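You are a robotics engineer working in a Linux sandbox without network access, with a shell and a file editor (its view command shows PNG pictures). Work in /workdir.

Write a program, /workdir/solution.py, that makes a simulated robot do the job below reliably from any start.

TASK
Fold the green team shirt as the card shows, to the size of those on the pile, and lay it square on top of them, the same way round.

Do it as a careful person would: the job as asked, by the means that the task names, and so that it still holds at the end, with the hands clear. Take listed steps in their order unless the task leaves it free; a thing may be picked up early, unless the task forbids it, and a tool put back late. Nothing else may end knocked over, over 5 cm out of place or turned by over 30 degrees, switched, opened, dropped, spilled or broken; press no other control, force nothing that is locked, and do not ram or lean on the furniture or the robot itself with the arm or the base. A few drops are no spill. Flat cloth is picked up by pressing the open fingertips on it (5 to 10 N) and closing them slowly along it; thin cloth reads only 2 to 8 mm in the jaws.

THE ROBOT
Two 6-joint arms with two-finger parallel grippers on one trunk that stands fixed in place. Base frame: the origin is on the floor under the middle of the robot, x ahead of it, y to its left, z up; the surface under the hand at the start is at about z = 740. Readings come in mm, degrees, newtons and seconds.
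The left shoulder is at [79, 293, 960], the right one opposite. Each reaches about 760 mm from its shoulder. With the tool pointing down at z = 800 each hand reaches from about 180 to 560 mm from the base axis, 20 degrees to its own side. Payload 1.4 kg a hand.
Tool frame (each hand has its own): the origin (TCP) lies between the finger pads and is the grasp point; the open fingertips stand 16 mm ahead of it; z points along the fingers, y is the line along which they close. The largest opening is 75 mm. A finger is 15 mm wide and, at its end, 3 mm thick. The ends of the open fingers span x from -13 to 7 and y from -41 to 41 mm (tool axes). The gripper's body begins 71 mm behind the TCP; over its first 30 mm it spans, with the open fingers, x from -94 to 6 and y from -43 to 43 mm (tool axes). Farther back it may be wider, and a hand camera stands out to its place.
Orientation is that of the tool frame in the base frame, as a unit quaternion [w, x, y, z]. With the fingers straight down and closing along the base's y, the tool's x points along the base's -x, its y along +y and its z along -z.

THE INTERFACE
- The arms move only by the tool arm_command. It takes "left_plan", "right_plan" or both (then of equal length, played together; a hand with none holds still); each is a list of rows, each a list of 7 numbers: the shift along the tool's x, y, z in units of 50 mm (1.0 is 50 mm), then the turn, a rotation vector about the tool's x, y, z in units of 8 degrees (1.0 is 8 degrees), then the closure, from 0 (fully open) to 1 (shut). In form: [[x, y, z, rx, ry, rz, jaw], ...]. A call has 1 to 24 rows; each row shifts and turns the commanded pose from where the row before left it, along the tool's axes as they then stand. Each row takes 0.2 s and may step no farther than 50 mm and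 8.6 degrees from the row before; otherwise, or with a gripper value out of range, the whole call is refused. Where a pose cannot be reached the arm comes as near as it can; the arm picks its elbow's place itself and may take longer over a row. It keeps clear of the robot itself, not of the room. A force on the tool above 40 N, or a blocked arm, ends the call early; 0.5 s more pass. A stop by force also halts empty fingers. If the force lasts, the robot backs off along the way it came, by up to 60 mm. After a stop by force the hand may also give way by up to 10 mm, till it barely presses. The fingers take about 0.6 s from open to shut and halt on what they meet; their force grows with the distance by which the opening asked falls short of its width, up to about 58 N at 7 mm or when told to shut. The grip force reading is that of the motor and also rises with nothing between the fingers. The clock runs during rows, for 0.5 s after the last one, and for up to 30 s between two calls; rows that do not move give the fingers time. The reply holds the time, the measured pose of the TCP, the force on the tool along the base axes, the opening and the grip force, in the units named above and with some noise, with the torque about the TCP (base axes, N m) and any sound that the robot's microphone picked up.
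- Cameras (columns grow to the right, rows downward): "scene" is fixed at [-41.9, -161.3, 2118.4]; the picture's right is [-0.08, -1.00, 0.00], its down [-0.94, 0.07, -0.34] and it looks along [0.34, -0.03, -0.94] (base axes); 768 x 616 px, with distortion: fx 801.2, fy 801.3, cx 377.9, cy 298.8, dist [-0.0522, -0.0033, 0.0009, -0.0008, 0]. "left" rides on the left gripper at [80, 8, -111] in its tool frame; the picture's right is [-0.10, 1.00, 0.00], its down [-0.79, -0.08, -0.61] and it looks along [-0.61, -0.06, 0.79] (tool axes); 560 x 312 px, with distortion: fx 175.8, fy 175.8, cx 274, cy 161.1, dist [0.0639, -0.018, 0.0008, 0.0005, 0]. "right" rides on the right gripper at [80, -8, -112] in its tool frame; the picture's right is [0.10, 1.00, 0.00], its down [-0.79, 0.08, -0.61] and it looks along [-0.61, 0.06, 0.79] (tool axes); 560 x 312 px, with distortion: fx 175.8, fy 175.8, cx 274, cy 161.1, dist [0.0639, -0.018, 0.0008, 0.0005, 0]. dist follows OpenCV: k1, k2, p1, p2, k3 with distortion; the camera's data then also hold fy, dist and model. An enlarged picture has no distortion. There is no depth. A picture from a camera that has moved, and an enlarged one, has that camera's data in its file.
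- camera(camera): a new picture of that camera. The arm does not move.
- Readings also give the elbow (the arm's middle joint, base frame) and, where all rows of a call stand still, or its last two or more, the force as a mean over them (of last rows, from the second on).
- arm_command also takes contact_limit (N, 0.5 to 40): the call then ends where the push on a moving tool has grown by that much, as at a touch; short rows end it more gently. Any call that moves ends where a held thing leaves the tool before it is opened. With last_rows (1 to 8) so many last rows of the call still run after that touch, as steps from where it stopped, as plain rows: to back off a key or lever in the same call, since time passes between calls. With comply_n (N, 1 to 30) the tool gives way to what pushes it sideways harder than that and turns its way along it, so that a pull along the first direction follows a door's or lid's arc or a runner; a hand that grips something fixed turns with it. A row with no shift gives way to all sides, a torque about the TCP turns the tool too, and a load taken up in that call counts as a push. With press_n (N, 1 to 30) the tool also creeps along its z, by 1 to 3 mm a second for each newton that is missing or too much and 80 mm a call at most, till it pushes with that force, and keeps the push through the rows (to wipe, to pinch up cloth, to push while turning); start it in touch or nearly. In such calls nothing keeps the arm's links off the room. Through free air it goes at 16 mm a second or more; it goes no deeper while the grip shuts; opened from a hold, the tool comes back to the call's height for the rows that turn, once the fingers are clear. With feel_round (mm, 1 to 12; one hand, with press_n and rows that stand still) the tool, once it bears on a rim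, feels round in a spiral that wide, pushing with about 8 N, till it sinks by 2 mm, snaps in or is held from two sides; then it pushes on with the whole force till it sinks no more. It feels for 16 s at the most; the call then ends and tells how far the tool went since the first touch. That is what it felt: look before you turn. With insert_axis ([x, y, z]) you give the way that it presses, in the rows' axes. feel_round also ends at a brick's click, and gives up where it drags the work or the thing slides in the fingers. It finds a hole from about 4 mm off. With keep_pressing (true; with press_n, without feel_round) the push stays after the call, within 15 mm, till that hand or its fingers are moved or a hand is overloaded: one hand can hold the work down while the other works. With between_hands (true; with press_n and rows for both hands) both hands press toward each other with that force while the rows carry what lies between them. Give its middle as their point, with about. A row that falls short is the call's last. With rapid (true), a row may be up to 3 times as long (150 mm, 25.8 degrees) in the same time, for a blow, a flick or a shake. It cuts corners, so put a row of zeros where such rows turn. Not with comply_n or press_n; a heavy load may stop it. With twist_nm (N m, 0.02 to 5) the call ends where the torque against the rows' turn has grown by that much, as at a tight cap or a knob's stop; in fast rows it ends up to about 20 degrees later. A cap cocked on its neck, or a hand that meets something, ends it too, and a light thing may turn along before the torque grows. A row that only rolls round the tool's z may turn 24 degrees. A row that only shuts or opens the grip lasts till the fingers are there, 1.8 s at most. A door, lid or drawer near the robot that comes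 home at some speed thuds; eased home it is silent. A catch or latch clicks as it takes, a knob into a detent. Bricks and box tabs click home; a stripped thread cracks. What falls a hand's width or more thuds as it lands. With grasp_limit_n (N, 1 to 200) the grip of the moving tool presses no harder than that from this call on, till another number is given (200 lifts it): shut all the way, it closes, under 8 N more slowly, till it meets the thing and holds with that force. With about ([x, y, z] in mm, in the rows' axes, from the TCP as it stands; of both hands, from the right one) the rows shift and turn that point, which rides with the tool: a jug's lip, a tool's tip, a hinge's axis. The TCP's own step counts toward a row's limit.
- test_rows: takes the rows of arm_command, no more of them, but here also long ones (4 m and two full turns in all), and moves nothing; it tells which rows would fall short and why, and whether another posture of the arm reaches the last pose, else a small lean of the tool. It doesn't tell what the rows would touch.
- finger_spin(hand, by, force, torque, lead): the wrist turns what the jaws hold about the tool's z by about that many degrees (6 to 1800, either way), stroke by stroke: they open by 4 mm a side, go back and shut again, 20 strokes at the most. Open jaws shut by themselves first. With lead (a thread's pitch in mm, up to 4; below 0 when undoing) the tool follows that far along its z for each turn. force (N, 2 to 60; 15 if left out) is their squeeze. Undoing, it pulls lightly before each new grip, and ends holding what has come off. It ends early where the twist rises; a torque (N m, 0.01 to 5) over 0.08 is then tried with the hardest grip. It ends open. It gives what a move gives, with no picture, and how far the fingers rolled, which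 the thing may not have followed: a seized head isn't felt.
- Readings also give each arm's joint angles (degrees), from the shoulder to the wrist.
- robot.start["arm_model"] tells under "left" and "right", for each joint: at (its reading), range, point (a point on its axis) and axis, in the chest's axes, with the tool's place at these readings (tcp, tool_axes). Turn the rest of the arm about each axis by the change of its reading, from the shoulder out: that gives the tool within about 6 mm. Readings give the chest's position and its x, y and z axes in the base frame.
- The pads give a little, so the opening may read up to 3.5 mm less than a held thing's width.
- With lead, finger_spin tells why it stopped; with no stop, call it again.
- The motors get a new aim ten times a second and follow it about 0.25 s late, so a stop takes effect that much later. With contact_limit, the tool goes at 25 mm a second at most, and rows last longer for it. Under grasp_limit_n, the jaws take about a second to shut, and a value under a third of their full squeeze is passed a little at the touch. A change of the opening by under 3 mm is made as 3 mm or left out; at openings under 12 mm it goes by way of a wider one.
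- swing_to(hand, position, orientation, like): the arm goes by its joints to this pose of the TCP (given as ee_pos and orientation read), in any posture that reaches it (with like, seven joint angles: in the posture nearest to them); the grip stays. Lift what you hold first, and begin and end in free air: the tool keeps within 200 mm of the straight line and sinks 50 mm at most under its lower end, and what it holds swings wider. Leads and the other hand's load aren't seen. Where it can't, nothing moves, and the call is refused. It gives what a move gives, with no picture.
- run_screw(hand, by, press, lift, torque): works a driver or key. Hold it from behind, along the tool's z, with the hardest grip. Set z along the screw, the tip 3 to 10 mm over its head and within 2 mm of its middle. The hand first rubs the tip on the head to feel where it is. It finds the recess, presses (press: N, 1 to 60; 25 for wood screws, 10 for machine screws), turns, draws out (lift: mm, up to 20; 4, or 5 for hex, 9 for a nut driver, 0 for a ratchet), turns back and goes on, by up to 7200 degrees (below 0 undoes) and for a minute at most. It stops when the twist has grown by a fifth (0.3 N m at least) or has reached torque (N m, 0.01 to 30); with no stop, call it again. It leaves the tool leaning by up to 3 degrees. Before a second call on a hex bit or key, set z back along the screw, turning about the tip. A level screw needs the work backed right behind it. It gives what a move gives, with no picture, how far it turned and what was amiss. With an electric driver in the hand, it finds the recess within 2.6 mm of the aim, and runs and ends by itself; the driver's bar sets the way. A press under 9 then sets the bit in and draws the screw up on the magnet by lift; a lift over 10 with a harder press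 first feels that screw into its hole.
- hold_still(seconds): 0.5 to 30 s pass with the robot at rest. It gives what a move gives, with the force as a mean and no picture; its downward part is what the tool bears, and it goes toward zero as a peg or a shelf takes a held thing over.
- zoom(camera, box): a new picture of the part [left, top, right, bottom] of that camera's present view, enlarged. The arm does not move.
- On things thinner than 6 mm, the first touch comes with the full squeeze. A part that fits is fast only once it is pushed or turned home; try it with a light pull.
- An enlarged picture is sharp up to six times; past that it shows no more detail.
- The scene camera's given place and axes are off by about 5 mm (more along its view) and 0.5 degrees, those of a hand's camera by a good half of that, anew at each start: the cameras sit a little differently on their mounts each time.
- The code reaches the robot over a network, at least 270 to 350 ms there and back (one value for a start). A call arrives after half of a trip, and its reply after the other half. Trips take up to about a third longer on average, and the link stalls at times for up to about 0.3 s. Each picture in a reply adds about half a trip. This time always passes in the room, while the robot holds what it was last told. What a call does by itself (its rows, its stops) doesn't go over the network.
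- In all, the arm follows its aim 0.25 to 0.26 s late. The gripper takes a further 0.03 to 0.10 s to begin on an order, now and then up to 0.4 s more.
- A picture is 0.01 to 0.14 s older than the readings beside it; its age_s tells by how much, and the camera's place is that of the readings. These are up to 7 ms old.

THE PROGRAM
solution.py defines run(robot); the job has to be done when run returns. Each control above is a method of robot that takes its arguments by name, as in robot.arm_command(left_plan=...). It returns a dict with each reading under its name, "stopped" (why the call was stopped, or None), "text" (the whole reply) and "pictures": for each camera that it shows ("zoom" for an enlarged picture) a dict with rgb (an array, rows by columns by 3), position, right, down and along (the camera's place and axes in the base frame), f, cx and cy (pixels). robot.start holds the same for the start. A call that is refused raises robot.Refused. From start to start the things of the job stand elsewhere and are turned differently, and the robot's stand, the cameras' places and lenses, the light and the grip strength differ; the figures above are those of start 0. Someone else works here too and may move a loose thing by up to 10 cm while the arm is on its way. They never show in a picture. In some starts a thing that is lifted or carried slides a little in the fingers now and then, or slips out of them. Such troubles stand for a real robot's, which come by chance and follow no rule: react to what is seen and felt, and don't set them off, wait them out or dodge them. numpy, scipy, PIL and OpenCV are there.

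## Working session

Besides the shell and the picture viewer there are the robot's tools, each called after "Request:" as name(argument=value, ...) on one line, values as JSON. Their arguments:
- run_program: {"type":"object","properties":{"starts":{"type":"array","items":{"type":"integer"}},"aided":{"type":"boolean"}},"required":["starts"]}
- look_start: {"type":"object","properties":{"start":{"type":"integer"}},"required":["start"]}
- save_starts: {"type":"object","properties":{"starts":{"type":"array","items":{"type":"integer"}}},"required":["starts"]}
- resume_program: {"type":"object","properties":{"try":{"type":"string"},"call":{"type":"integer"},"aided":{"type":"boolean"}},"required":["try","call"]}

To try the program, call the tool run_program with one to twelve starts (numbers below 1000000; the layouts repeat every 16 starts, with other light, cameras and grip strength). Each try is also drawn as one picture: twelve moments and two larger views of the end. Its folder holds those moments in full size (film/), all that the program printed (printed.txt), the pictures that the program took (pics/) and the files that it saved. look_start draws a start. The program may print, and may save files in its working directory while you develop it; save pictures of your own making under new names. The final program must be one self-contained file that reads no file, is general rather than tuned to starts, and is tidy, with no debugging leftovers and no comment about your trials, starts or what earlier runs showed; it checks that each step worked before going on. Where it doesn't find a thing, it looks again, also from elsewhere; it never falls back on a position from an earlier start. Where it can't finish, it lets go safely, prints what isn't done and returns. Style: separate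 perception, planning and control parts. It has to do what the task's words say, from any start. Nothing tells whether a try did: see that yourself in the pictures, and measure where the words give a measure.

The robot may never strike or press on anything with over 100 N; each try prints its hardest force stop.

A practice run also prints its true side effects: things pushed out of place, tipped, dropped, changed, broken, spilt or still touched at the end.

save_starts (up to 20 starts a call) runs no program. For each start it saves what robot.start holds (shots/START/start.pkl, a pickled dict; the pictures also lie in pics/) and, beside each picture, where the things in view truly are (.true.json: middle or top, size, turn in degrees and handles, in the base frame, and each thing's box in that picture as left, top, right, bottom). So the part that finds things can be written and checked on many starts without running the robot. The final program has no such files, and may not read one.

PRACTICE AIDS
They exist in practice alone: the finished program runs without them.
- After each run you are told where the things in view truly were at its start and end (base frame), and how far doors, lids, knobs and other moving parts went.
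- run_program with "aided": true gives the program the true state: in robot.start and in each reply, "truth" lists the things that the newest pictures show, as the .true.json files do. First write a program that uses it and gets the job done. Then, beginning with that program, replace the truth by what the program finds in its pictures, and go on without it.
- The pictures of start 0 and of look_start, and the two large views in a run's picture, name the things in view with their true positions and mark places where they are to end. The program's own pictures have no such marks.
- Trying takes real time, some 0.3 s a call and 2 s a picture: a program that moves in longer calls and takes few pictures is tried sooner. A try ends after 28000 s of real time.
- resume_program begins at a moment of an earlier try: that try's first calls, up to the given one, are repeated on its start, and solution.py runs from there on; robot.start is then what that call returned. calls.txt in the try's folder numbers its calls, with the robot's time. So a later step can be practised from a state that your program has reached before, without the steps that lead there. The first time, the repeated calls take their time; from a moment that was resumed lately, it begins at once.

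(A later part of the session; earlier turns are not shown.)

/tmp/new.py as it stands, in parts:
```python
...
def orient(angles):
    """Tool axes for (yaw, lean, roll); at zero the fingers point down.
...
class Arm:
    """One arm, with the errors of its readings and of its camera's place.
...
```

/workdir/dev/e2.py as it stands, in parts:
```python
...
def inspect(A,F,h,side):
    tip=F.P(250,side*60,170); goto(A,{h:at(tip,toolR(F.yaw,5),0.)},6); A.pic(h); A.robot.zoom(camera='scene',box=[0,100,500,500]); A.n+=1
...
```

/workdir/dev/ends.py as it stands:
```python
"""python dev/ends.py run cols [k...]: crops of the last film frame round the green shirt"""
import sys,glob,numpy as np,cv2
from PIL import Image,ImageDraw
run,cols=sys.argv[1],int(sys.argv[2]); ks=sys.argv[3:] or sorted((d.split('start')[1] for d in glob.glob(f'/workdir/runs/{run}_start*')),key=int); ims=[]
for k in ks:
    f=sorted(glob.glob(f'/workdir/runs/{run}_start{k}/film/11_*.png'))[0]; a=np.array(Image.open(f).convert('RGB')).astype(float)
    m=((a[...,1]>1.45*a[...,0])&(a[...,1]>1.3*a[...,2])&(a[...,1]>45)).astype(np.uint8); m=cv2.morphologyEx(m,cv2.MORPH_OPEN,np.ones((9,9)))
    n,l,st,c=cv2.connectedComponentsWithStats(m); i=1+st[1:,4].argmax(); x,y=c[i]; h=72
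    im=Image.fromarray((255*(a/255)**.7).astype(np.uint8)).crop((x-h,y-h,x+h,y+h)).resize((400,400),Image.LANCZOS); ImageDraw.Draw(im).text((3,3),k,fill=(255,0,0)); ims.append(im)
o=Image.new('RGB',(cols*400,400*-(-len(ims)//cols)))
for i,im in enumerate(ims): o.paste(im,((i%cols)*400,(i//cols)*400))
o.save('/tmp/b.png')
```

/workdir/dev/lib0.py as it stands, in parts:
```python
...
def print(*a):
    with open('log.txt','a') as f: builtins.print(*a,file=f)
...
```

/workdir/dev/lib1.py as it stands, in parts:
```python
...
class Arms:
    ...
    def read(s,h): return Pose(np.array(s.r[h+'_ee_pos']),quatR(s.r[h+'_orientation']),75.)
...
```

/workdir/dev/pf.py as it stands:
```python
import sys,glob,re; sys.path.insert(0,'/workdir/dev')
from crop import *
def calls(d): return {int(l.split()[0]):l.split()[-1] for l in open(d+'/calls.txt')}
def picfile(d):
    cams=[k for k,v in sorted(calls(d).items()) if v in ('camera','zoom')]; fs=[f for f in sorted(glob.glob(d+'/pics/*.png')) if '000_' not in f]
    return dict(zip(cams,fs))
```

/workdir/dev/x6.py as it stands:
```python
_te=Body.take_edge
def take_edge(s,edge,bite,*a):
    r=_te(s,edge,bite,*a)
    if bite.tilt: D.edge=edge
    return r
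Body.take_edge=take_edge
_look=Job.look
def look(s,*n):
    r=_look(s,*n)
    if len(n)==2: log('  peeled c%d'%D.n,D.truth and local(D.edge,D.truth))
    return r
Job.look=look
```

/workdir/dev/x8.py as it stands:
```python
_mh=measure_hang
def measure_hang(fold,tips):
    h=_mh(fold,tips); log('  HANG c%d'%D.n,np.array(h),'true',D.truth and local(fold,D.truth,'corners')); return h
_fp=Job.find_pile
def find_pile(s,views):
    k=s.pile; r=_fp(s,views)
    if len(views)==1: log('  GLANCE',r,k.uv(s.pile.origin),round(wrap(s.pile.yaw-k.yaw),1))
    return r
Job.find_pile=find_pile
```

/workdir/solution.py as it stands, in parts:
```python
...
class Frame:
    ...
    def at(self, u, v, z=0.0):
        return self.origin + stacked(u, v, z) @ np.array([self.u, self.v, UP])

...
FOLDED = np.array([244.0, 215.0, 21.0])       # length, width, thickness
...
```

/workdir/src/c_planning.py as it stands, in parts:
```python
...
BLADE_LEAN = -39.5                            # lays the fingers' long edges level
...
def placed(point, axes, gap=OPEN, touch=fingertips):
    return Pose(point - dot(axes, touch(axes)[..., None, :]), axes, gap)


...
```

```bash
cd /workdir && grep -n "plan_smoothing" -A32 src/c_planning.py | head -90 && grep -n "def smooth" -A60 src/e_*.py | head -150
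```

```text
436:def plan_smoothing(arm, pile):
437-    """Brush the middle of the laid shirt towards its collar, the fingers laid flat."""
438-    points, plans = pile.at(np.linspace(15, 140, 8), 0, FOLDED[2] + 5), []
439-    for yaw in (-90, -80, -70):
440-        angles = [(pile.yaw + yaw, BLADE_LEAN, 0)] * len(points)
441-        plans.append(plan_stroke(arm, points, angles, 0.3, gap=0.0, touch=blades))
442-    return max(plans, key=lambda plan: plan.room)
443-
444-
445-def plan_hold(arm, pile):
446-    """Come in low from the left, under the other arm, and pin that shirt's fold end."""
447-    point = pile.at(-85, 0, 8)
448-    angles, = steer(arm, point, (pile.yaw - 90, 37, 10), [(1, 0), (4, 4), (4, 4)])
449-    down = placed(point, orient(angles), 0.0)
450-    near = shifted(down, 30 * UP)
451-    far = shifted(near, 30 * UP + 70 * pile.v)
452-    return [far] + line(far, near, 2) + line(near, down, 4) + line(down, pressed(arm, down, 6), 2)
453-
454-
455-def lay_room(arms, pile):
456-    """The least room that the two hands have while they lay the packet on this pile."""
457-    grips = plan_edge_grips(arms, Frame((350, 0), 0), COLLAR_BITE, FOLDED[1], 22)
458-    points, tilts, _ = (values[[1, 3, 10, -2, -1]] for values in lay_points(pile))
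459-    paths = plan_pair(grips, points, pile.yaw, tilts, taut=0)
460-    tilt = max(abs(pose.axes[:, 2] @ pile.u) for path in paths.values() for pose in path)
461-    return min(pair_room(grips, paths), 28 - np.degrees(np.arcsin(tilt)))
462-
463-
464-def choose_pile_place(arms, pile):
465-    """The nearest place for the pile at which both hands reach all over it."""
466-    if lay_room(arms, pile) >= 4:
467-        return pile
468-    places = [Frame((x, y), np.clip(pile.yaw, -13, 8), pile.origin[2])
281:    def smooth(self):
282-        """Brush the laid shirt flat with one hand while the other keeps it in place."""
283-        with self.body.attempt():
284-            self.body.stroke(plan_smoothing(self.arms["right"], self.pile),
285-                             hold=plan_hold(self.arms["left"], self.pile))
286-        self.body.go({"left": PARK["left"]})
287-
288-    def lay_on_pile(self, packet):
289-        edge, grips, width = self.take_collar(packet)
290-        hang = self.see_hang(edge, grips, width)
291-        self.glance_at_pile()
292-        self.body.play(plan_lay(grips, edge, self.pile, hang))
293-        self.smooth()
294-        self.laid = self.find_laid(self.pile)
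295-        corners = CORNERS * FOLDED[:2] / 2
296-        offset = abs(self.pile.uv(self.laid.at(*corners.T)) - corners).max()
297-        if offset > TOLERANCE:
298-            self.faults.append(f"a corner of the shirt lies about {offset:.0f} mm off the pile's")
299-
300-    def return_pile(self, home):
301-        """Slide the pile back, going by the print of whichever shirt is on top."""
302-        for attempt in range(1 + TRIES):
303-            distance, turn = norm(home.uv(self.pile.origin)), abs(wrap(home.yaw - self.pile.yaw))
304-            if distance < 15 + 5 * attempt and turn < 15:
305-                return
306-            if attempt == TRIES:
307-                raise GiveUp(f"the pile stands {distance:.0f} mm from its place")
308-            with self.body.attempt():
309-                height = 8 if self.laid else 0
310-                self.body.stroke(plan_drag(self.arms["right"], self.pile, home, height, 18), 2)
311-            if self.laid:
312-                offset, skew = self.laid.uv(self.pile.origin), wrap(self.pile.yaw - self.laid.yaw)
313-                self.laid = self.find_laid(home)
314-                self.pile = Frame(self.laid.at(*offset), self.laid.yaw + skew, home.origin[2])
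315-            else:
316-                self.pile = home
317-                self.check_pile()
318-
319-    @contextmanager
320-    def stage(self):
321-        """Note what keeps the steps within from their end, and let go."""
322-        try:
323-            yield
324-        except (GiveUp, Stopped, self.body.robot.Refused) as trouble:
325-            self.faults.append(str(trouble))
326-            self.body.let_go()
327-
328-    def do(self):
329-        home = None
330-        with self.stage():
331-            shirt = self.bring_within_reach(self.survey())
332-            for part in PARTS:
333-                shirt = self.fold_in(shirt, part)
334-            packet = self.fold_hem(shirt)
335-            place = choose_pile_place(self.arms, self.pile)
336-            packet = self.turn_packet(packet, place)
337-            self.check_pile()
338-            home = self.pile
339-            self.fetch_pile(place)
340-            self.lay_on_pile(packet)
341-        with self.stage():
```

```bash
cd /workdir && grep -n "BLADE_LEAN\|^FOLDED\|def blade" src/*.py && wc -l src/*.py && ls dev | head -80
```

```text
src/b_perception.py:7:FOLDED = np.array([244.0, 215.0, 21.0])       # length, width, thickness
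src/c_planning.py:12:BLADE_LEAN = -39.5                            # lays the fingers' long edges level
src/c_planning.py:21:def blades(axes):
src/c_planning.py:440:        angles = [(pile.yaw + yaw, BLADE_LEAN, 0)] * len(points)
src/c_planning.py:499:            angles = stacked(yaw + turn * (share - 0.5), BLADE_LEAN, 0)
  204 src/a_geometry.py
  419 src/b_perception.py
  503 src/c_planning.py
  198 src/d_control.py
  354 src/e_job.py
 1678 total
build.sh
cal.py
cal2.py
crop.py
e1.py
e2.py
e3.py
e4.py
e5.py
e6.py
ed.py
ends.py
fin.py
fitcol.py
fitcol2.py
held.py
hooks.py
laid.py
lay_feas.py
lib0.py
lib1.py
log.txt
mix.py
mkres.py
mkres2.py
mock.py
mont.py
pf.py
pp.py
pq.py
probe_parse.py
replay.py
res.py
res2.py
res_state.py
rp.py
sh.py
sheet.py
sim.py
snap.py
steps.py
t2.py
t3.py
t4.py
t_cal.py
t_feas.py
t_feas2.py
t_logo.py
t_logo0.py
t_logo1.py
t_pk.py
tab.py
tail.py
trace.py
tune.py
tv.py
util.py
v1.py
v2.py
v3.py
x1.py
x10.py
x2.py
x3.py
x4.py
x5.py
x6.py
x7.py
x8.py
x9.py
zs.py
zz.py
```

```bash
cd /workdir && sed -n 1,75p src/c_planning.py && sed -n 380,435p src/c_planning.py && sed -n 60,198p src/d_control.py; cat dev/build.sh; ls -d runs/* 2>/dev/null | tail -3; ls
```

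```text
# ---------------------------------------------------------------- planning

Pose = namedtuple("Pose", "position axes gap")
OPEN = 75.0
SHIRT_MIDDLE = np.array([255.0, 0.0])
CORNER = (30.0, 158.0)                        # where a side is pinched (u, v)
CORNER_IN = (30.0, 42.0, 19.0)                # and where that pinch is let go (u, v, z)
CUFF_IN = (361.0, -5.0, 26.0)
SWING = np.array([-29.0, -30.0, 13.0])        # of a sleeve, as the corner below it goes in
BLADE_LEAN = -39.5                            # lays the fingers' long edges level
ROOM = 8.0                                    # the margin that a path should keep


def fingertips(axes):
    """The tool point with which the ends of the fingers meet the table."""
    return stacked(-7 * np.clip(6 * axes[..., 2, 0], -1, 1), 0, 16)


def blades(axes):
    """The middle of the fingers' long edges, as a tool point."""
    return np.broadcast_to([-51.0, 0.0, -19.0], axes.shape[:-1])


def placed(point, axes, gap=OPEN, touch=fingertips):
    return Pose(point - dot(axes, touch(axes)[..., None, :]), axes, gap)


def touching(pose, touch=fingertips):
    return pose.position + pose.axes @ touch(pose.axes)


def shifted(pose, shift=0.0, gap=None):
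    return Pose(pose.position + shift, pose.axes, pose.gap if gap is None else gap)


def pressed(arm, pose, force, touch=fingertips):
    """The aim that holds a pose against the table with that force."""
    joints = arm.pressing(arm.joints(pose.position, pose.axes), touch(pose.axes), force)
    return Pose(*arm.pose(joints), pose.gap)


def line(a, b, rows):
    turn = turn_between(a.axes, b.axes)
    return [Pose(a.position + s * (b.position - a.position), a.axes @ turned(s * turn),
                 a.gap + s * (b.gap - a.gap)) for s in np.arange(1, rows + 1) / rows]


def rows_between(a, b, step=49.0, turn=8.5):
    return int(max(norm(a.position - b.position) / step,
                   norm(turn_between(a.axes, b.axes)) / turn)) + 1


def swing(arm, a, b, rows=None):
    """A path through free air along which the joints move evenly."""
    rows = rows or rows_between(a, b, 42, 7.5)
    first, last = arm.joints(a.position, a.axes), arm.joints(b.position, b.axes)
    return [Pose(*arm.pose(first + s * (last - first)), a.gap + s * (b.gap - a.gap))
            for s in np.arange(1, rows + 1) / rows]


def room(arm, path):
    return arm.margin(np.array([p.position for p in path]), np.array([p.axes for p in path])).min()


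def raised(arm, pose):
    """The pose lifted clear of the cloth, and tipped as far as the arm needs."""
    tips = np.arange(-12, 13, 4)
    position, axes = pose.position + 70 * UP, pose.axes @ turned(stacked(0, tips, 0))
    cost = abs(tips) + 10 * np.maximum(ROOM - arm.margin(position, axes), 0)
    return Pose(position, axes[cost.argmin()], pose.gap)


Stroke = namedtuple("Stroke", "arm path force touch room")
    sinking = low + (HANG - 25 - low) * (1 - np.minimum(share / 0.95, 1) ** 2)
    u = np.r_[near + 30, near, near, near + (end - near) * share, BRUSH_END]
    z = np.r_[HANG + 25, HANG + 20, HANG - 5, sinking, low]
    points = pile.at(u, CREEP + hang.aside, z)
    pull = points - pile.at(near, CREEP + hang.aside, low)
    pull /= norm(pull)[:, None]
    pull[-1] = 0
    return points + hang.longer * pull, np.r_[0, 0, 0, share, 1] * LAY_TILT, hang.skew * pull


def peel_points(edge):
    return np.linspace(edge.at(COLLAR_BITE.stay, 0, 8), edge.at(90, 0, 85), 7)


def plan_peel(grips, edge):
    """Raise the packet's collar end, just enough to bare the table where it lay."""
    return plan_pair(grips, peel_points(edge), edge.yaw, COLLAR_BITE.tilt, taut=6)


def plan_put_back(grips, edge, rows):
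    """Lay the collar end down again, from so many rows up the peel, and brush it out."""
    points = np.r_[peel_points(edge)[rows:1:-1], edge.at([30, -35], 0, 22)]
    return pair_release(plan_pair(grips, points, edge.yaw, taut=6), -edge.u)


def plan_trail(grips, edge):
    """Let the peeled packet hang, then trail its fold on the table as it will on the pile."""
    share = np.linspace(0, 1, 10)
    top, (end, low) = edge.at(0, 0, HANG + 25), TRAIL_END
    sinking = edge.at(end * share, 0, low + (HANG - 10 - low) * (1 - share ** 2))
    points = np.r_[np.linspace(peel_points(edge)[-1], top, 9), [top], sinking]
    return plan_pair(grips, points, edge.yaw, taut=6)


def measure_hang(fold, tips):
    """How the packet hangs, from the frame of its trailing fold and the two fingertips."""
    left, right = (fold.uv(tips[hand]) for hand in SIDE)
    length, aside = (left + right) / 2
    hang = KEPT * [length - TRAIL, (left - right)[0] / 2, aside]
    return Hang(*np.clip(hang, [-55, -20, -20], 20))


def plan_lay(grips, edge, pile, hang):
    """Lift the trailing packet off the table, carry it over and lay it on the pile."""
    lay, tilts, leads = lay_points(pile, hang)
    top = edge.at(100, 0, lay[0, 2] - TABLE)
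    lift = np.linspace(edge.at(TRAIL_END[0], 0, TRAIL_END[1]), top, 9)
    share = (1 - np.cos(np.linspace(0, np.pi, 14)[1:-1])) / 2
    carry = top + share[:, None] * (lay[0] - top)
    share = np.r_[np.zeros(len(lift)), share]
    yaws = edge.yaw + wrap(pile.yaw - edge.yaw) * np.r_[share, np.ones(len(lay))]
    paths = plan_pair(grips, np.r_[lift, carry, lay], yaws, np.r_[0 * share, tilts], taut=6,
                      lead=np.r_[share[:, None] * leads[0], leads])
    return pair_release(paths, pile.u)


        return [View(self.cameras[name], self.robot.camera(camera=name)["pictures"][name])
                for name in names]

    def reaches(self, paths):
        """Whether the robot itself finds every pose of these paths in reach."""
        plans = {hand + "_plan": plan_rows(self.aims[hand], [self._motor(hand, p) for p in path])
                 for hand, path in paths.items()}
        return "fall short" not in self.robot.test_rows(**plans)["text"]

    def _steps(self, goals):
        """Lead each hand through its motor poses in steps that fit in a row."""
        steps = {hand: [self.aims[hand]] for hand in goals}
        for k in range(max(map(len, goals.values()))):
            ends = {hand: path[min(k, len(path) - 1)] for hand, path in goals.items()}
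            rows = max(rows_between(steps[hand][-1], ends[hand]) for hand in goals)
            for hand in goals:
                steps[hand] += line(steps[hand][-1], ends[hand], rows)
        return {hand: path[1:] for hand, path in steps.items()}

    def play(self, paths):
        """Run the hands' paths together; raise Stopped if they end early.

        A few poses that are barely out of reach are passed over.
        """
        goals = {hand: [self._motor(hand, pose) for pose in path] for hand, path in paths.items()}
        missed = 0.0
        while any(goals.values()):
            steps = self._steps(goals)
            total = max(map(len, steps.values()))
            count = int(np.ceil(total / np.ceil(total / MOST_ROWS)))
            self.state = self.robot.arm_command(**{
                hand + "_plan": plan_rows(self.aims[hand], steps[hand][:count]) for hand in paths})
            short = {}
            for hand, row, distance in SHORTFALL.findall(self.state["text"]):
                short[hand], count = float(distance), min(count, int(row))
            for hand in paths:
                self.aims[hand] = steps[hand][count - 1]
                if self.state["stopped"] or hand in short:
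                    self.aims[hand] = self._reading(hand)._replace(gap=self.aims[hand].gap)
            missed += sum(distance + 5 for distance in short.values())
            if self.state["stopped"] or missed > 80:
                raise Stopped(self.state["stopped"] or "a pose was out of reach")
            goals = {hand: steps[hand][count:] for hand in paths}

    def swings(self, goals):
        """Paths of equal length that take the hands to these poses."""
        rows = max(rows_between(self.aim(hand), goal, 42, 7.5) for hand, goal in goals.items())
        return {hand: swing(self.arms[hand], self.aim(hand), goal, rows)
                for hand, goal in goals.items()}

    def go(self, goals):
        self.play(self.swings(goals))

    def hover(self, grips):
        """Bring the opened fingers to just above their pinches."""
        paths = self.swings({grip.arm.hand: grip.approach()[0] for grip in grips})
        self.play({grip.arm.hand: paths[grip.arm.hand] + grip.approach() for grip in grips})

    def pinch(self, grips, force):
        """Press the open fingers down and close them on the cloth."""
        self.play({grip.arm.hand: grip.closing(force) for grip in grips})
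        for grip in grips:
            if self.opening(grip.arm.hand) < EMPTY:
                raise Stopped(f"the {grip.arm.hand} hand holds no cloth")

    def stroke(self, plan, amends=0, hold=None):
        """Press the fingers on the cloth and draw them along a path.

        The soft arm lags under a load; amends is how often that is made up for.
        hold is a path along which the other hand comes to hold the cloth down.
        """
        arm, path, force, touch, _ = plan
        hand, other, first, last = arm.hand, OTHER[arm.hand], path[0], shifted(path[-1], 4 * UP)
        above = raised(arm, first)
        self.go({hand: above, other: PARK[other]})
        if hold:
            self.go({other: hold[0]})
            self.play({other: hold + hold[-1:]})
        down = [pressed(arm, pose, force, touch) for pose in path]
        self.play({hand: line(above, first, 4) + line(first, down[0], 2) + down + down[-1:]})
        for _ in range(amends):
            lag = (touching(last, touch) - touching(self.pose(hand), touch)) * [1, 1, 0]
            if 4 < norm(lag) < 60:
                self.play({hand: line(self.aim(hand), shifted(self.aim(hand), lag), 3)})
        self.play({hand: line(self.aim(hand), down[-1], 2) + line(down[-1], last, 2)
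                   + line(last, raised(arm, last), 3)})
        if hold:
            self.play({other: hold[::-1]})

    def flip(self, plan):
        """Pinch part of the shirt, turn it over and let it go."""
        hand = plan.grip.arm.hand
        self.go({OTHER[hand]: PARK[OTHER[hand]]})
        self.hover([plan.grip])
        self.pinch([plan.grip], plan.force)
        self.play({hand: line(self.aim(hand), plan.carry[0], 2) + plan.carry[1:] + plan.release})

    def take_edge(self, edge, bite, width, force):
        """Pinch an edge near both its ends, leaning no more than the arms need."""
        for lean in leans_apart(width):
            grips = plan_edge_grips(self.arms, edge, bite, width, lean)
            if self.reaches({hand: [shifted(pose, -8 * SIDE[hand] * edge.v)
                                    for pose in (g.pose(70), g.pose(30), g.pose(), g.pose(8, 0))]
                             for hand, g in grips.items()}):
                break
        self.hover(grips.values())
        self.pinch(grips.values(), force)
        return grips

    @contextmanager
    def attempt(self):
        """Let go if what is done within is stopped, so that it can be tried anew."""
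        try:
            yield
        except Stopped as trouble:
            print("Letting go:", trouble)
            self.let_go()

    def let_go(self):
        """Lower what the hands hold, open them, and lift them clear as far as they go."""
        eased = {}
        for hand in SIDE:
            here = shifted(self.pose(hand), 12 * UP, self.aim(hand).gap)
            holding = here.gap < EMPTY < self.opening(hand)
            eased[hand] = [shifted(here, holding * min(TABLE + 125 - here.position[2], 0) * UP)] * 2
        with suppress(Stopped, self.robot.Refused):
            self.play(eased)
        for hand in SIDE:
            with suppress(Stopped, self.robot.Refused):
                self.play({hand: [shifted(self.aim(hand), gap=max(self.aim(hand).gap, 40.0))] * 4})
        for hand in SIDE:
            opened = self.aim(hand)
            clear = shifted(opened, UP * max(TABLE + 170 - opened.position[2], 0))
            inward = -heading(bearing(clear.position - BASE[hand]))
            for _ in range(12):
                if inverse(hand, clear.position, clear.axes)[1] < 12:
                    clear = shifted(clear, 8 * inward)
            with suppress(Stopped, self.robot.Refused):
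                self.play({hand: line(opened, clear, 6)})
#!/bin/bash
cd /workdir; cat src/[a-e]_*.py dev/tune.py dev/hooks.py "$@" > solution.py; python -c "import ast;ast.parse(open('solution.py').read())"
runs/041_start476
runs/041_start478
runs/041_start479
dev
old
pics
runs
shots
solution.py
src
start0
```

```bash
cd /workdir && python - <<'EOF'
p='src/c_planning.py'
s=open(p).read()
old='''    """Brush the middle of the laid shirt towards its collar, the fingers laid flat."""
    points, plans = pile.at(np.linspace(15, 140, 8), 0, FOLDED[2] + 5), []
    for yaw in (-90, -80, -70):
        angles = [(pile.yaw + yaw, BLADE_LEAN, 0)] * len(points)
'''
new='''    """Skim over the laid shirt towards its collar, the fingers laid almost flat.

    They meet only cloth that stands up, and their wide heel stays higher than their tips.
    """
    points, plans = pile.at(np.linspace(20, 140, 8), 0, FOLDED[2] + 11), []
    for yaw in (-90, -80, -70):
        angles = [(pile.yaw + yaw, BLADE_LEAN + 4, 0)] * len(points)
'''
assert old in s
open(p,'w').write(s.replace(old,new))
EOF
dev/build.sh dev/x6.py dev/x8.py; (time timeout 150 python dev/sim.py 2 9) 2>&1 | tail -12; grep -c '!!' /tmp/dry/log.txt; grep '!!' /tmp/dry/log.txt | head; cat src/[a-e]_*.py > solution.py; awk 'length>100' solution.py | wc -l
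```

```text
The shirt lies folded on the pile.
The shirt lies folded on the pile.

real	0m6.288s
user	0m6.235s
sys	0m0.275s
0
0
```

```bash
cd /workdir && cat > /tmp/chk.py <<'EOF'
import sys; sys.path.insert(0,'/workdir')
import numpy as np, solution as S
import inspect
print(inspect.signature(S.Arm.__init__))
for lean in (S.BLADE_LEAN, S.BLADE_LEAN+4):
    ax=S.orient(np.array([-90.,lean,0]))
    p=S.placed(np.array([0,0,32.]),ax,0,S.blades)
    print(lean,[np.round(p.position+ax@np.array(q),1) for q in ([-7,0,16],[-13,0,16],[-94,0,-55],[-94,0,-71])])
EOF
python /tmp/chk.py; sed -n 75,90p src/c_planning.py; sed -n 340,380p src/c_planning.py
```

```text
(self, hand)
-39.5 [array([-0. , 56.2, 33. ]), array([-0. , 51.6, 29.2]), array([  0. , -56.1,  32.4]), array([  0. , -66.3,  44.8])]
-35.5 [array([-0. , 56.1, 29.1]), array([-0. , 51.3, 25.6]), array([  0. , -55.9,  36.3]), array([  0. , -65.2,  49.4])]
Stroke = namedtuple("Stroke", "arm path force touch room")


def plan_stroke(arm, points, angles, force, gap=OPEN, touch=fingertips):
    """Press the fingers on the cloth and draw them along these points."""
    path = follow(points, angles, gap, touch)
    above = [raised(arm, path[k]) for k in (0, -1)]
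    below = [pressed(arm, path[k], force, touch) for k in (0, -1)]
    return Stroke(arm, path, force, touch, min(room(arm, path + above + below), ROOM))


def steer(arm, points, wish, leeway):
    """The angles nearest to the wished ones at which the arm follows the points.

    leeway gives a step and a number of steps for each of yaw, lean and roll.
    """


SPIN_GAIN = 0.8                               # the share of the hand's turn that the packet follows
CREEP = 2.0                                   # how far it slips to the right as the pile goes back
HANG = 185.0                                  # how far it hangs below the fingers
LAY_END = np.array([58.0, 22.0])              # where on the pile they let go, and how high
BRUSH_END = 130.0                             # how far they then brush the collar end out
LAY_TILT = 16.0
TRAIL_END = np.array([135.0, 80.0])           # where they stop to look at the trailing fold
TRAIL = 117.0                                 # how far behind them it should then lie

# How the packet hangs from the pinches: how much longer than it should, by how
# much more at the left hand, and how far the hands are to the left of its middle.
Hang = namedtuple("Hang", "longer skew aside")
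EVEN = Hang(0.0, 0.0, 0.0)
KEPT = np.array([0.7, 0.6, 0.6])              # the share of each that shows again on the pile


def plan_spin(arm, packet, goal):
    """Turn and shift the packet under the open fingertips; it lags the turn."""
    turn = np.clip(wrap(goal.yaw - packet.yaw) / SPIN_GAIN, -200, 200)
    rows = int(max(abs(turn) / 8, norm(goal.origin - packet.origin) / 20)) + 3
    points = np.linspace(packet.at(0, 0, 8), goal.at(0, 0, 8), rows)
    yaws = bearing(points - BASE[arm.hand]).mean() + turn * np.linspace(-0.5, 0.5, rows)
    angles = steer(arm, points, stacked(yaws, 13, 0), [(1, 0), (3, 6), (3, 2)])
    return plan_stroke(arm, points, angles, 6)


def collar_edge(packet):
    """The collar end of a packet that lies with that end towards the robot."""
    return packet.frame.moved(packet.size[0] / 2, 0, 180)


def lay_points(pile, hang=EVEN):
    """Down in front of the pile, then away over it so that the fold trails.

    Returns the hands' midpoints, their tilts and the left hand's leads.
    """
    share = np.linspace(0, 1, 15)
    near, end, low = -FOLDED[0] / 2 - 15, *LAY_END
    sinking = low + (HANG - 25 - low) * (1 - np.minimum(share / 0.95, 1) ** 2)
```

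Request:
run_program(starts=[485,486,487,488,489,490,491,492,493,494], aided=false)

```text
start 485: the program ran to its end; ended at 305 s after 154 calls; force stops 0; side effects: none; picture: runs/042_start485/film.png
truly, at the start (base frame, mm): green team shirt middle [455.0, 145.0, 742.0], its own corners (two of the hem, then the upper outer ends) [[210.0, -57.0, 742.0], [182.0, 307.0, 743.0], [560.0, 428.0, 743.0], [603.0, -119.0, 743.0]], the middle of its top edge [678.0, 162.0, 742.0], 100% lying open; folded team shirt middle [323.0, -308.0, 792.0], turned -100.0 degrees; folded team shirt middle [324.0, -322.0, 771.0], turned -99.0 degrees; folded team shirt middle [331.0, -318.0, 750.0], turned -102.0 degrees
truly, at the end (base frame, mm): green team shirt middle [321.0, -305.0, 813.0], its own corners (two of the hem, then the upper outer ends) [[442.0, -293.0, 813.0], [423.0, -368.0, 811.0], [334.0, -281.0, 813.0], [336.0, -337.0, 807.0]], the middle of its top edge [429.0, -334.0, 813.0], 28% lying open; folded team shirt middle [328.0, -305.0, 792.0], turned -100.0 degrees; folded team shirt middle [330.0, -319.0, 771.0], turned -99.0 degrees; folded team shirt middle [336.0, -315.0, 750.0], turned -101.0 degrees
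The shirt lies folded on the pile.

start 486: the program ran to its end; ended at 313 s after 160 calls; force stops 0; side effects: none; picture: runs/042_start486/film.png
truly, at the start (base frame, mm): green team shirt middle [483.0, 32.0, 742.0], its own corners (two of the hem, then the upper outer ends) [[206.0, -124.0, 742.0], [243.0, 239.0, 743.0], [637.0, 293.0, 743.0], [582.0, -254.0, 742.0]], the middle of its top edge [706.0, 10.0, 742.0], 100% lying open; folded team shirt middle [406.0, -473.0, 792.0], turned -91.0 degrees; folded team shirt middle [409.0, -480.0, 771.0], turned -90.0 degrees; folded team shirt middle [414.0, -476.0, 750.0], turned -93.0 degrees
truly, at the end (base frame, mm): green team shirt middle [404.0, -457.0, 813.0], its own corners (two of the hem, then the upper outer ends) [[509.0, -426.0, 810.0], [516.0, -473.0, 816.0], [426.0, -423.0, 816.0], [423.0, -485.0, 810.0]], the middle of its top edge [515.0, -457.0, 818.0], 28% lying open; folded team shirt middle [411.0, -460.0, 792.0], turned -89.0 degrees
The shirt lies folded on the pile.

start 487: the program ran to its end; ended at 307 s after 156 calls; force stops 0; side effects: none; picture: runs/042_start487/film.png
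truly, at the start (base frame, mm): green team shirt middle [459.0, 166.0, 742.0], its own corners (two of the hem, then the upper outer ends) [[170.0, 34.0, 742.0], [237.0, 392.0, 743.0], [634.0, 412.0, 743.0], [533.0, -128.0, 743.0]], the middle of its top edge [679.0, 124.0, 742.0], 100% lying open; folded team shirt middle [320.0, -271.0, 792.0], turned -101.0 degrees; folded team shirt middle [321.0, -286.0, 771.0], turned -100.0 degrees; folded team shirt middle [327.0, -280.0, 750.0], turned -103.0 degrees
truly, at the end (base frame, mm): green team shirt middle [325.0, -269.0, 812.0], its own corners (two of the hem, then the upper outer ends) [[447.0, -260.0, 811.0], [441.0, -319.0, 812.0], [340.0, -259.0, 811.0], [328.0, -296.0, 807.0]], the middle of its top edge [439.0, -279.0, 808.0], 28% lying open; folded team shirt middle [325.0, -268.0, 792.0], turned -100.0 degrees; folded team shirt middle [326.0, -283.0, 771.0], turned -99.0 degrees; folded team shirt middle [332.0, -281.0, 750.0], turned -101.0 degrees
The shirt lies folded on the pile.

start 488: the program ran to its end; ended at 290 s after 151 calls; force stops 0; side effects: none; picture: runs/042_start488/film.png
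truly, at the start (base frame, mm): green team shirt middle [540.0, 71.0, 742.0], its own corners (two of the hem, then the upper outer ends) [[291.0, -126.0, 742.0], [270.0, 238.0, 743.0], [651.0, 352.0, 743.0], [682.0, -196.0, 743.0]], the middle of its top edge [764.0, 83.0, 742.0], 100% lying open; folded team shirt middle [434.0, -356.0, 792.0], turned -112.0 degrees; folded team shirt middle [433.0, -365.0, 771.0], turned -111.0 degrees; folded team shirt middle [441.0, -359.0, 750.0], turned -113.0 degrees
truly, at the end (base frame, mm): green team shirt middle [436.0, -347.0, 812.0], its own corners (two of the hem, then the upper outer ends) [[544.0, -359.0, 812.0], [532.0, -417.0, 814.0], [454.0, -337.0, 811.0], [446.0, -382.0, 810.0]], the middle of its top edge [532.0, -400.0, 816.0], 29% lying open; folded team shirt middle [433.0, -349.0, 792.0], turned -110.0 degrees; folded team shirt middle [433.0, -359.0, 771.0], turned -109.0 degrees; folded team shirt middle [440.0, -353.0, 750.0], turned -112.0 degrees
The shirt lies folded on the pile.

start 489: the program ran to its end; ended at 304 s after 151 calls; force stops 0; side effects: none; picture: runs/042_start489/film.png
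truly, at the start (base frame, mm): green team shirt middle [540.0, 155.0, 742.0], its own corners (two of the hem, then the upper outer ends) [[249.0, 27.0, 742.0], [321.0, 385.0, 743.0], [718.0, 400.0, 743.0], [611.0, -139.0, 743.0]], the middle of its top edge [759.0, 112.0, 742.0], 100% lying open; folded team shirt middle [418.0, -345.0, 792.0], turned -89.0 degrees; folded team shirt middle [424.0, -350.0, 771.0], turned -88.0 degrees; folded team shirt middle [426.0, -346.0, 750.0], turned -91.0 degrees
truly, at the end (base frame, mm): green team shirt middle [415.0, -340.0, 813.0], its own corners (two of the hem, then the upper outer ends) [[513.0, -308.0, 811.0], [534.0, -355.0, 812.0], [419.0, -295.0, 816.0], [439.0, -371.0, 812.0]], the middle of its top edge [531.0, -337.0, 811.0], 27% lying open; folded team shirt middle [413.0, -334.0, 792.0], turned -88.0 degrees; folded team shirt middle [420.0, -337.0, 771.0], turned -87.0 degrees; folded team shirt middle [423.0, -333.0, 750.0], turned -89.0 degrees
Not done: a corner of the shirt lies about 25 mm off the pile's

start 490: the program ran to its end; ended at 307 s after 157 calls; force stops 0; side effects: none; picture: runs/042_start490/film.png
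truly, at the start (base frame, mm): green team shirt middle [519.0, 63.0, 742.0], its own corners (two of the hem, then the upper outer ends) [[314.0, -179.0, 742.0], [221.0, 173.0, 743.0], [571.0, 361.0, 743.0], [712.0, -170.0, 743.0]], the middle of its top edge [735.0, 121.0, 742.0], 100% lying open; folded team shirt middle [361.0, -353.0, 792.0], turned -88.0 degrees; folded team shirt middle [368.0, -358.0, 771.0], turned -87.0 degrees; folded team shirt middle [370.0, -354.0, 750.0], turned -90.0 degrees
truly, at the end (base frame, mm): green team shirt middle [361.0, -354.0, 812.0], its own corners (two of the hem, then the upper outer ends) [[474.0, -320.0, 812.0], [473.0, -379.0, 825.0], [373.0, -336.0, 812.0], [388.0, -387.0, 810.0]], the middle of its top edge [472.0, -341.0, 820.0], 28% lying open; folded team shirt middle [362.0, -354.0, 792.0], turned -87.0 degrees; folded team shirt middle [369.0, -358.0, 771.0], turned -86.0 degrees; folded team shirt middle [373.0, -354.0, 750.0], turned -89.0 degrees
The shirt lies folded on the pile.

start 491: the program ran to its end; ended at 318 s after 161 calls; force stops 0; side effects: none; picture: runs/042_start491/film.png
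truly, at the start (base frame, mm): green team shirt middle [460.0, -67.0, 742.0], its own corners (two of the hem, then the upper outer ends) [[199.0, -248.0, 742.0], [201.0, 117.0, 743.0], [588.0, 207.0, 743.0], [585.0, -342.0, 743.0]], the middle of its top edge [684.0, -68.0, 742.0], 100% lying open; folded team shirt middle [393.0, -559.0, 792.0], turned -62.0 degrees
truly, at the end (base frame, mm): green team shirt middle [371.0, -564.0, 814.0], its own corners (two of the hem, then the upper outer ends) [[465.0, -480.0, 816.0], [475.0, -533.0, 814.0], [352.0, -527.0, 815.0], [396.0, -589.0, 812.0]], the middle of its top edge [469.0, -517.0, 817.0], 28% lying open
The shirt lies folded on the pile.

start 492: the program ran to its end; ended at 287 s after 156 calls; force stops 0; side effects: none; picture: runs/042_start492/film.png
truly, at the start (base frame, mm): green team shirt middle [532.0, 19.0, 742.0], its own corners (two of the hem, then the upper outer ends) [[275.0, -167.0, 742.0], [270.0, 197.0, 743.0], [655.0, 296.0, 743.0], [663.0, -253.0, 743.0]], the middle of its top edge [756.0, 23.0, 742.0], 100% lying open; folded team shirt middle [331.0, -337.0, 792.0], turned -92.0 degrees; folded team shirt middle [333.0, -344.0, 771.0], turned -91.0 degrees; folded team shirt middle [338.0, -340.0, 750.0], turned -93.0 degrees
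truly, at the end (base frame, mm): green team shirt middle [324.0, -334.0, 813.0], its own corners (two of the hem, then the upper outer ends) [[432.0, -312.0, 813.0], [438.0, -371.0, 817.0], [356.0, -308.0, 816.0], [335.0, -362.0, 810.0]], the middle of its top edge [431.0, -334.0, 819.0], 27% lying open; folded team shirt middle [332.0, -334.0, 792.0], turned -90.0 degrees; folded team shirt middle [336.0, -341.0, 771.0], turned -89.0 degrees; folded team shirt middle [340.0, -337.0, 750.0], turned -92.0 degrees
The shirt lies folded on the pile.

start 493: the program ran to its end; ended at 301 s after 156 calls; force stops 0; side effects: none; picture: runs/042_start493/film.png
truly, at the start (base frame, mm): green team shirt middle [489.0, 52.0, 742.0], its own corners (two of the hem, then the upper outer ends) [[249.0, -156.0, 742.0], [212.0, 207.0, 743.0], [587.0, 338.0, 743.0], [643.0, -208.0, 743.0]], the middle of its top edge [712.0, 75.0, 742.0], 100% lying open; folded team shirt middle [320.0, -358.0, 792.0], turned -103.0 degrees; folded team shirt middle [320.0, -373.0, 771.0], turned -102.0 degrees; folded team shirt middle [327.0, -366.0, 750.0], turned -105.0 degrees
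truly, at the end (base frame, mm): green team shirt middle [317.0, -349.0, 813.0], its own corners (two of the hem, then the upper outer ends) [[426.0, -352.0, 814.0], [410.0, -386.0, 814.0], [351.0, -322.0, 816.0], [330.0, -383.0, 811.0]], the middle of its top edge [431.0, -373.0, 819.0], 27% lying open; folded team shirt middle [325.0, -355.0, 792.0], turned -102.0 degrees; folded team shirt middle [326.0, -371.0, 771.0], turned -101.0 degrees; folded team shirt middle [333.0, -365.0, 750.0], turned -104.0 degrees
The shirt lies folded on the pile.

start 494: the program ran to its end; ended at 283 s after 147 calls; force stops 0; side effects: none; picture: runs/042_start494/film.png
truly, at the start (base frame, mm): green team shirt middle [530.0, 167.0, 742.0], its own corners (two of the hem, then the upper outer ends) [[302.0, -53.0, 742.0], [245.0, 307.0, 743.0], [613.0, 458.0, 743.0], [698.0, -84.0, 743.0]], the middle of its top edge [751.0, 202.0, 742.0], 100% lying open; folded team shirt middle [439.0, -268.0, 792.0], turned -96.0 degrees; folded team shirt middle [441.0, -279.0, 771.0], turned -95.0 degrees; folded team shirt middle [447.0, -275.0, 750.0], turned -97.0 degrees
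truly, at the end (base frame, mm): green team shirt middle [426.0, -261.0, 813.0], its own corners (two of the hem, then the upper outer ends) [[527.0, -255.0, 811.0], [526.0, -315.0, 818.0], [454.0, -250.0, 811.0], [436.0, -294.0, 807.0]], the middle of its top edge [545.0, -285.0, 811.0], 28% lying open; folded team shirt middle [433.0, -263.0, 792.0], turned -95.0 degrees; folded team shirt middle [435.0, -272.0, 771.0], turned -94.0 degrees; folded team shirt middle [441.0, -269.0, 750.0], turned -96.0 degrees
The shirt lies folded on the pile.
```

```bash
cd /workdir && cp solution.py old/solution042.py && (OMP_NUM_THREADS=1 timeout 200 python dev/rp.py 042 4 2>&1 | tail -30) && (timeout 60 python dev/ends.py 042 4 | tail -20)
```

```text
485 ok [] packet [[238.0, 221.0], [247.0, 219.0], [247.0, 220.0]] hang [[0.0, -5.0, 1.0]] print [ 1. -1.] 1 z 24
486 ok [] packet [[237.0, 214.0], [241.0, 219.0], [242.0, 217.0]] hang [[2.0, -1.0, 2.0]] print [ 1. -2.] 3 z 27
487 ok [] packet [[233.0, 218.0], [236.0, 219.0], [236.0, 219.0]] hang [[-6.0, -3.0, 4.0]] print [5. 2.] 4 z 26
488 ok [] packet [[237.0, 223.0], [241.0, 225.0], [241.0, 224.0]] hang [[4.0, -2.0, -3.0]] print [ 8. -3.] -4 z 23
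489 ok ["a corner of the shirt lies about 25 mm off the pile's"] packet [[246.0, 215.0], [245.0, 215.0], [245.0, 215.0]] hang [[0.0, -3.0, 1.0]] print [ 15. -12.] 5 z 25
490 ok [] packet [[235.0, 217.0], [242.0, 218.0], [241.0, 218.0]] hang [[-10.0, 3.0, -0.0]] print [4. 2.] 4 z 23
491 ok [] packet [[234.0, 212.0], [235.0, 213.0], [235.0, 213.0]] hang [[-17.0, -4.0, 3.0]] print [-11.  -2.] 0 z 24
492 ok [] packet [[235.0, 216.0], [239.0, 221.0], [239.0, 219.0]] hang [[-3.0, -2.0, 2.0]] print [-4. -2.] 2 z 25
493 ok [] packet [[240.0, 215.0], [247.0, 216.0], [247.0, 217.0]] hang [[1.0, -3.0, 0.0]] print [4. 2.] 3 z 25
494 ok [] packet [[240.0, 226.0], [245.0, 223.0], [246.0, 223.0]] hang [[3.0, -2.0, -3.0]] print [ 8. -2.] -4 z 26
```

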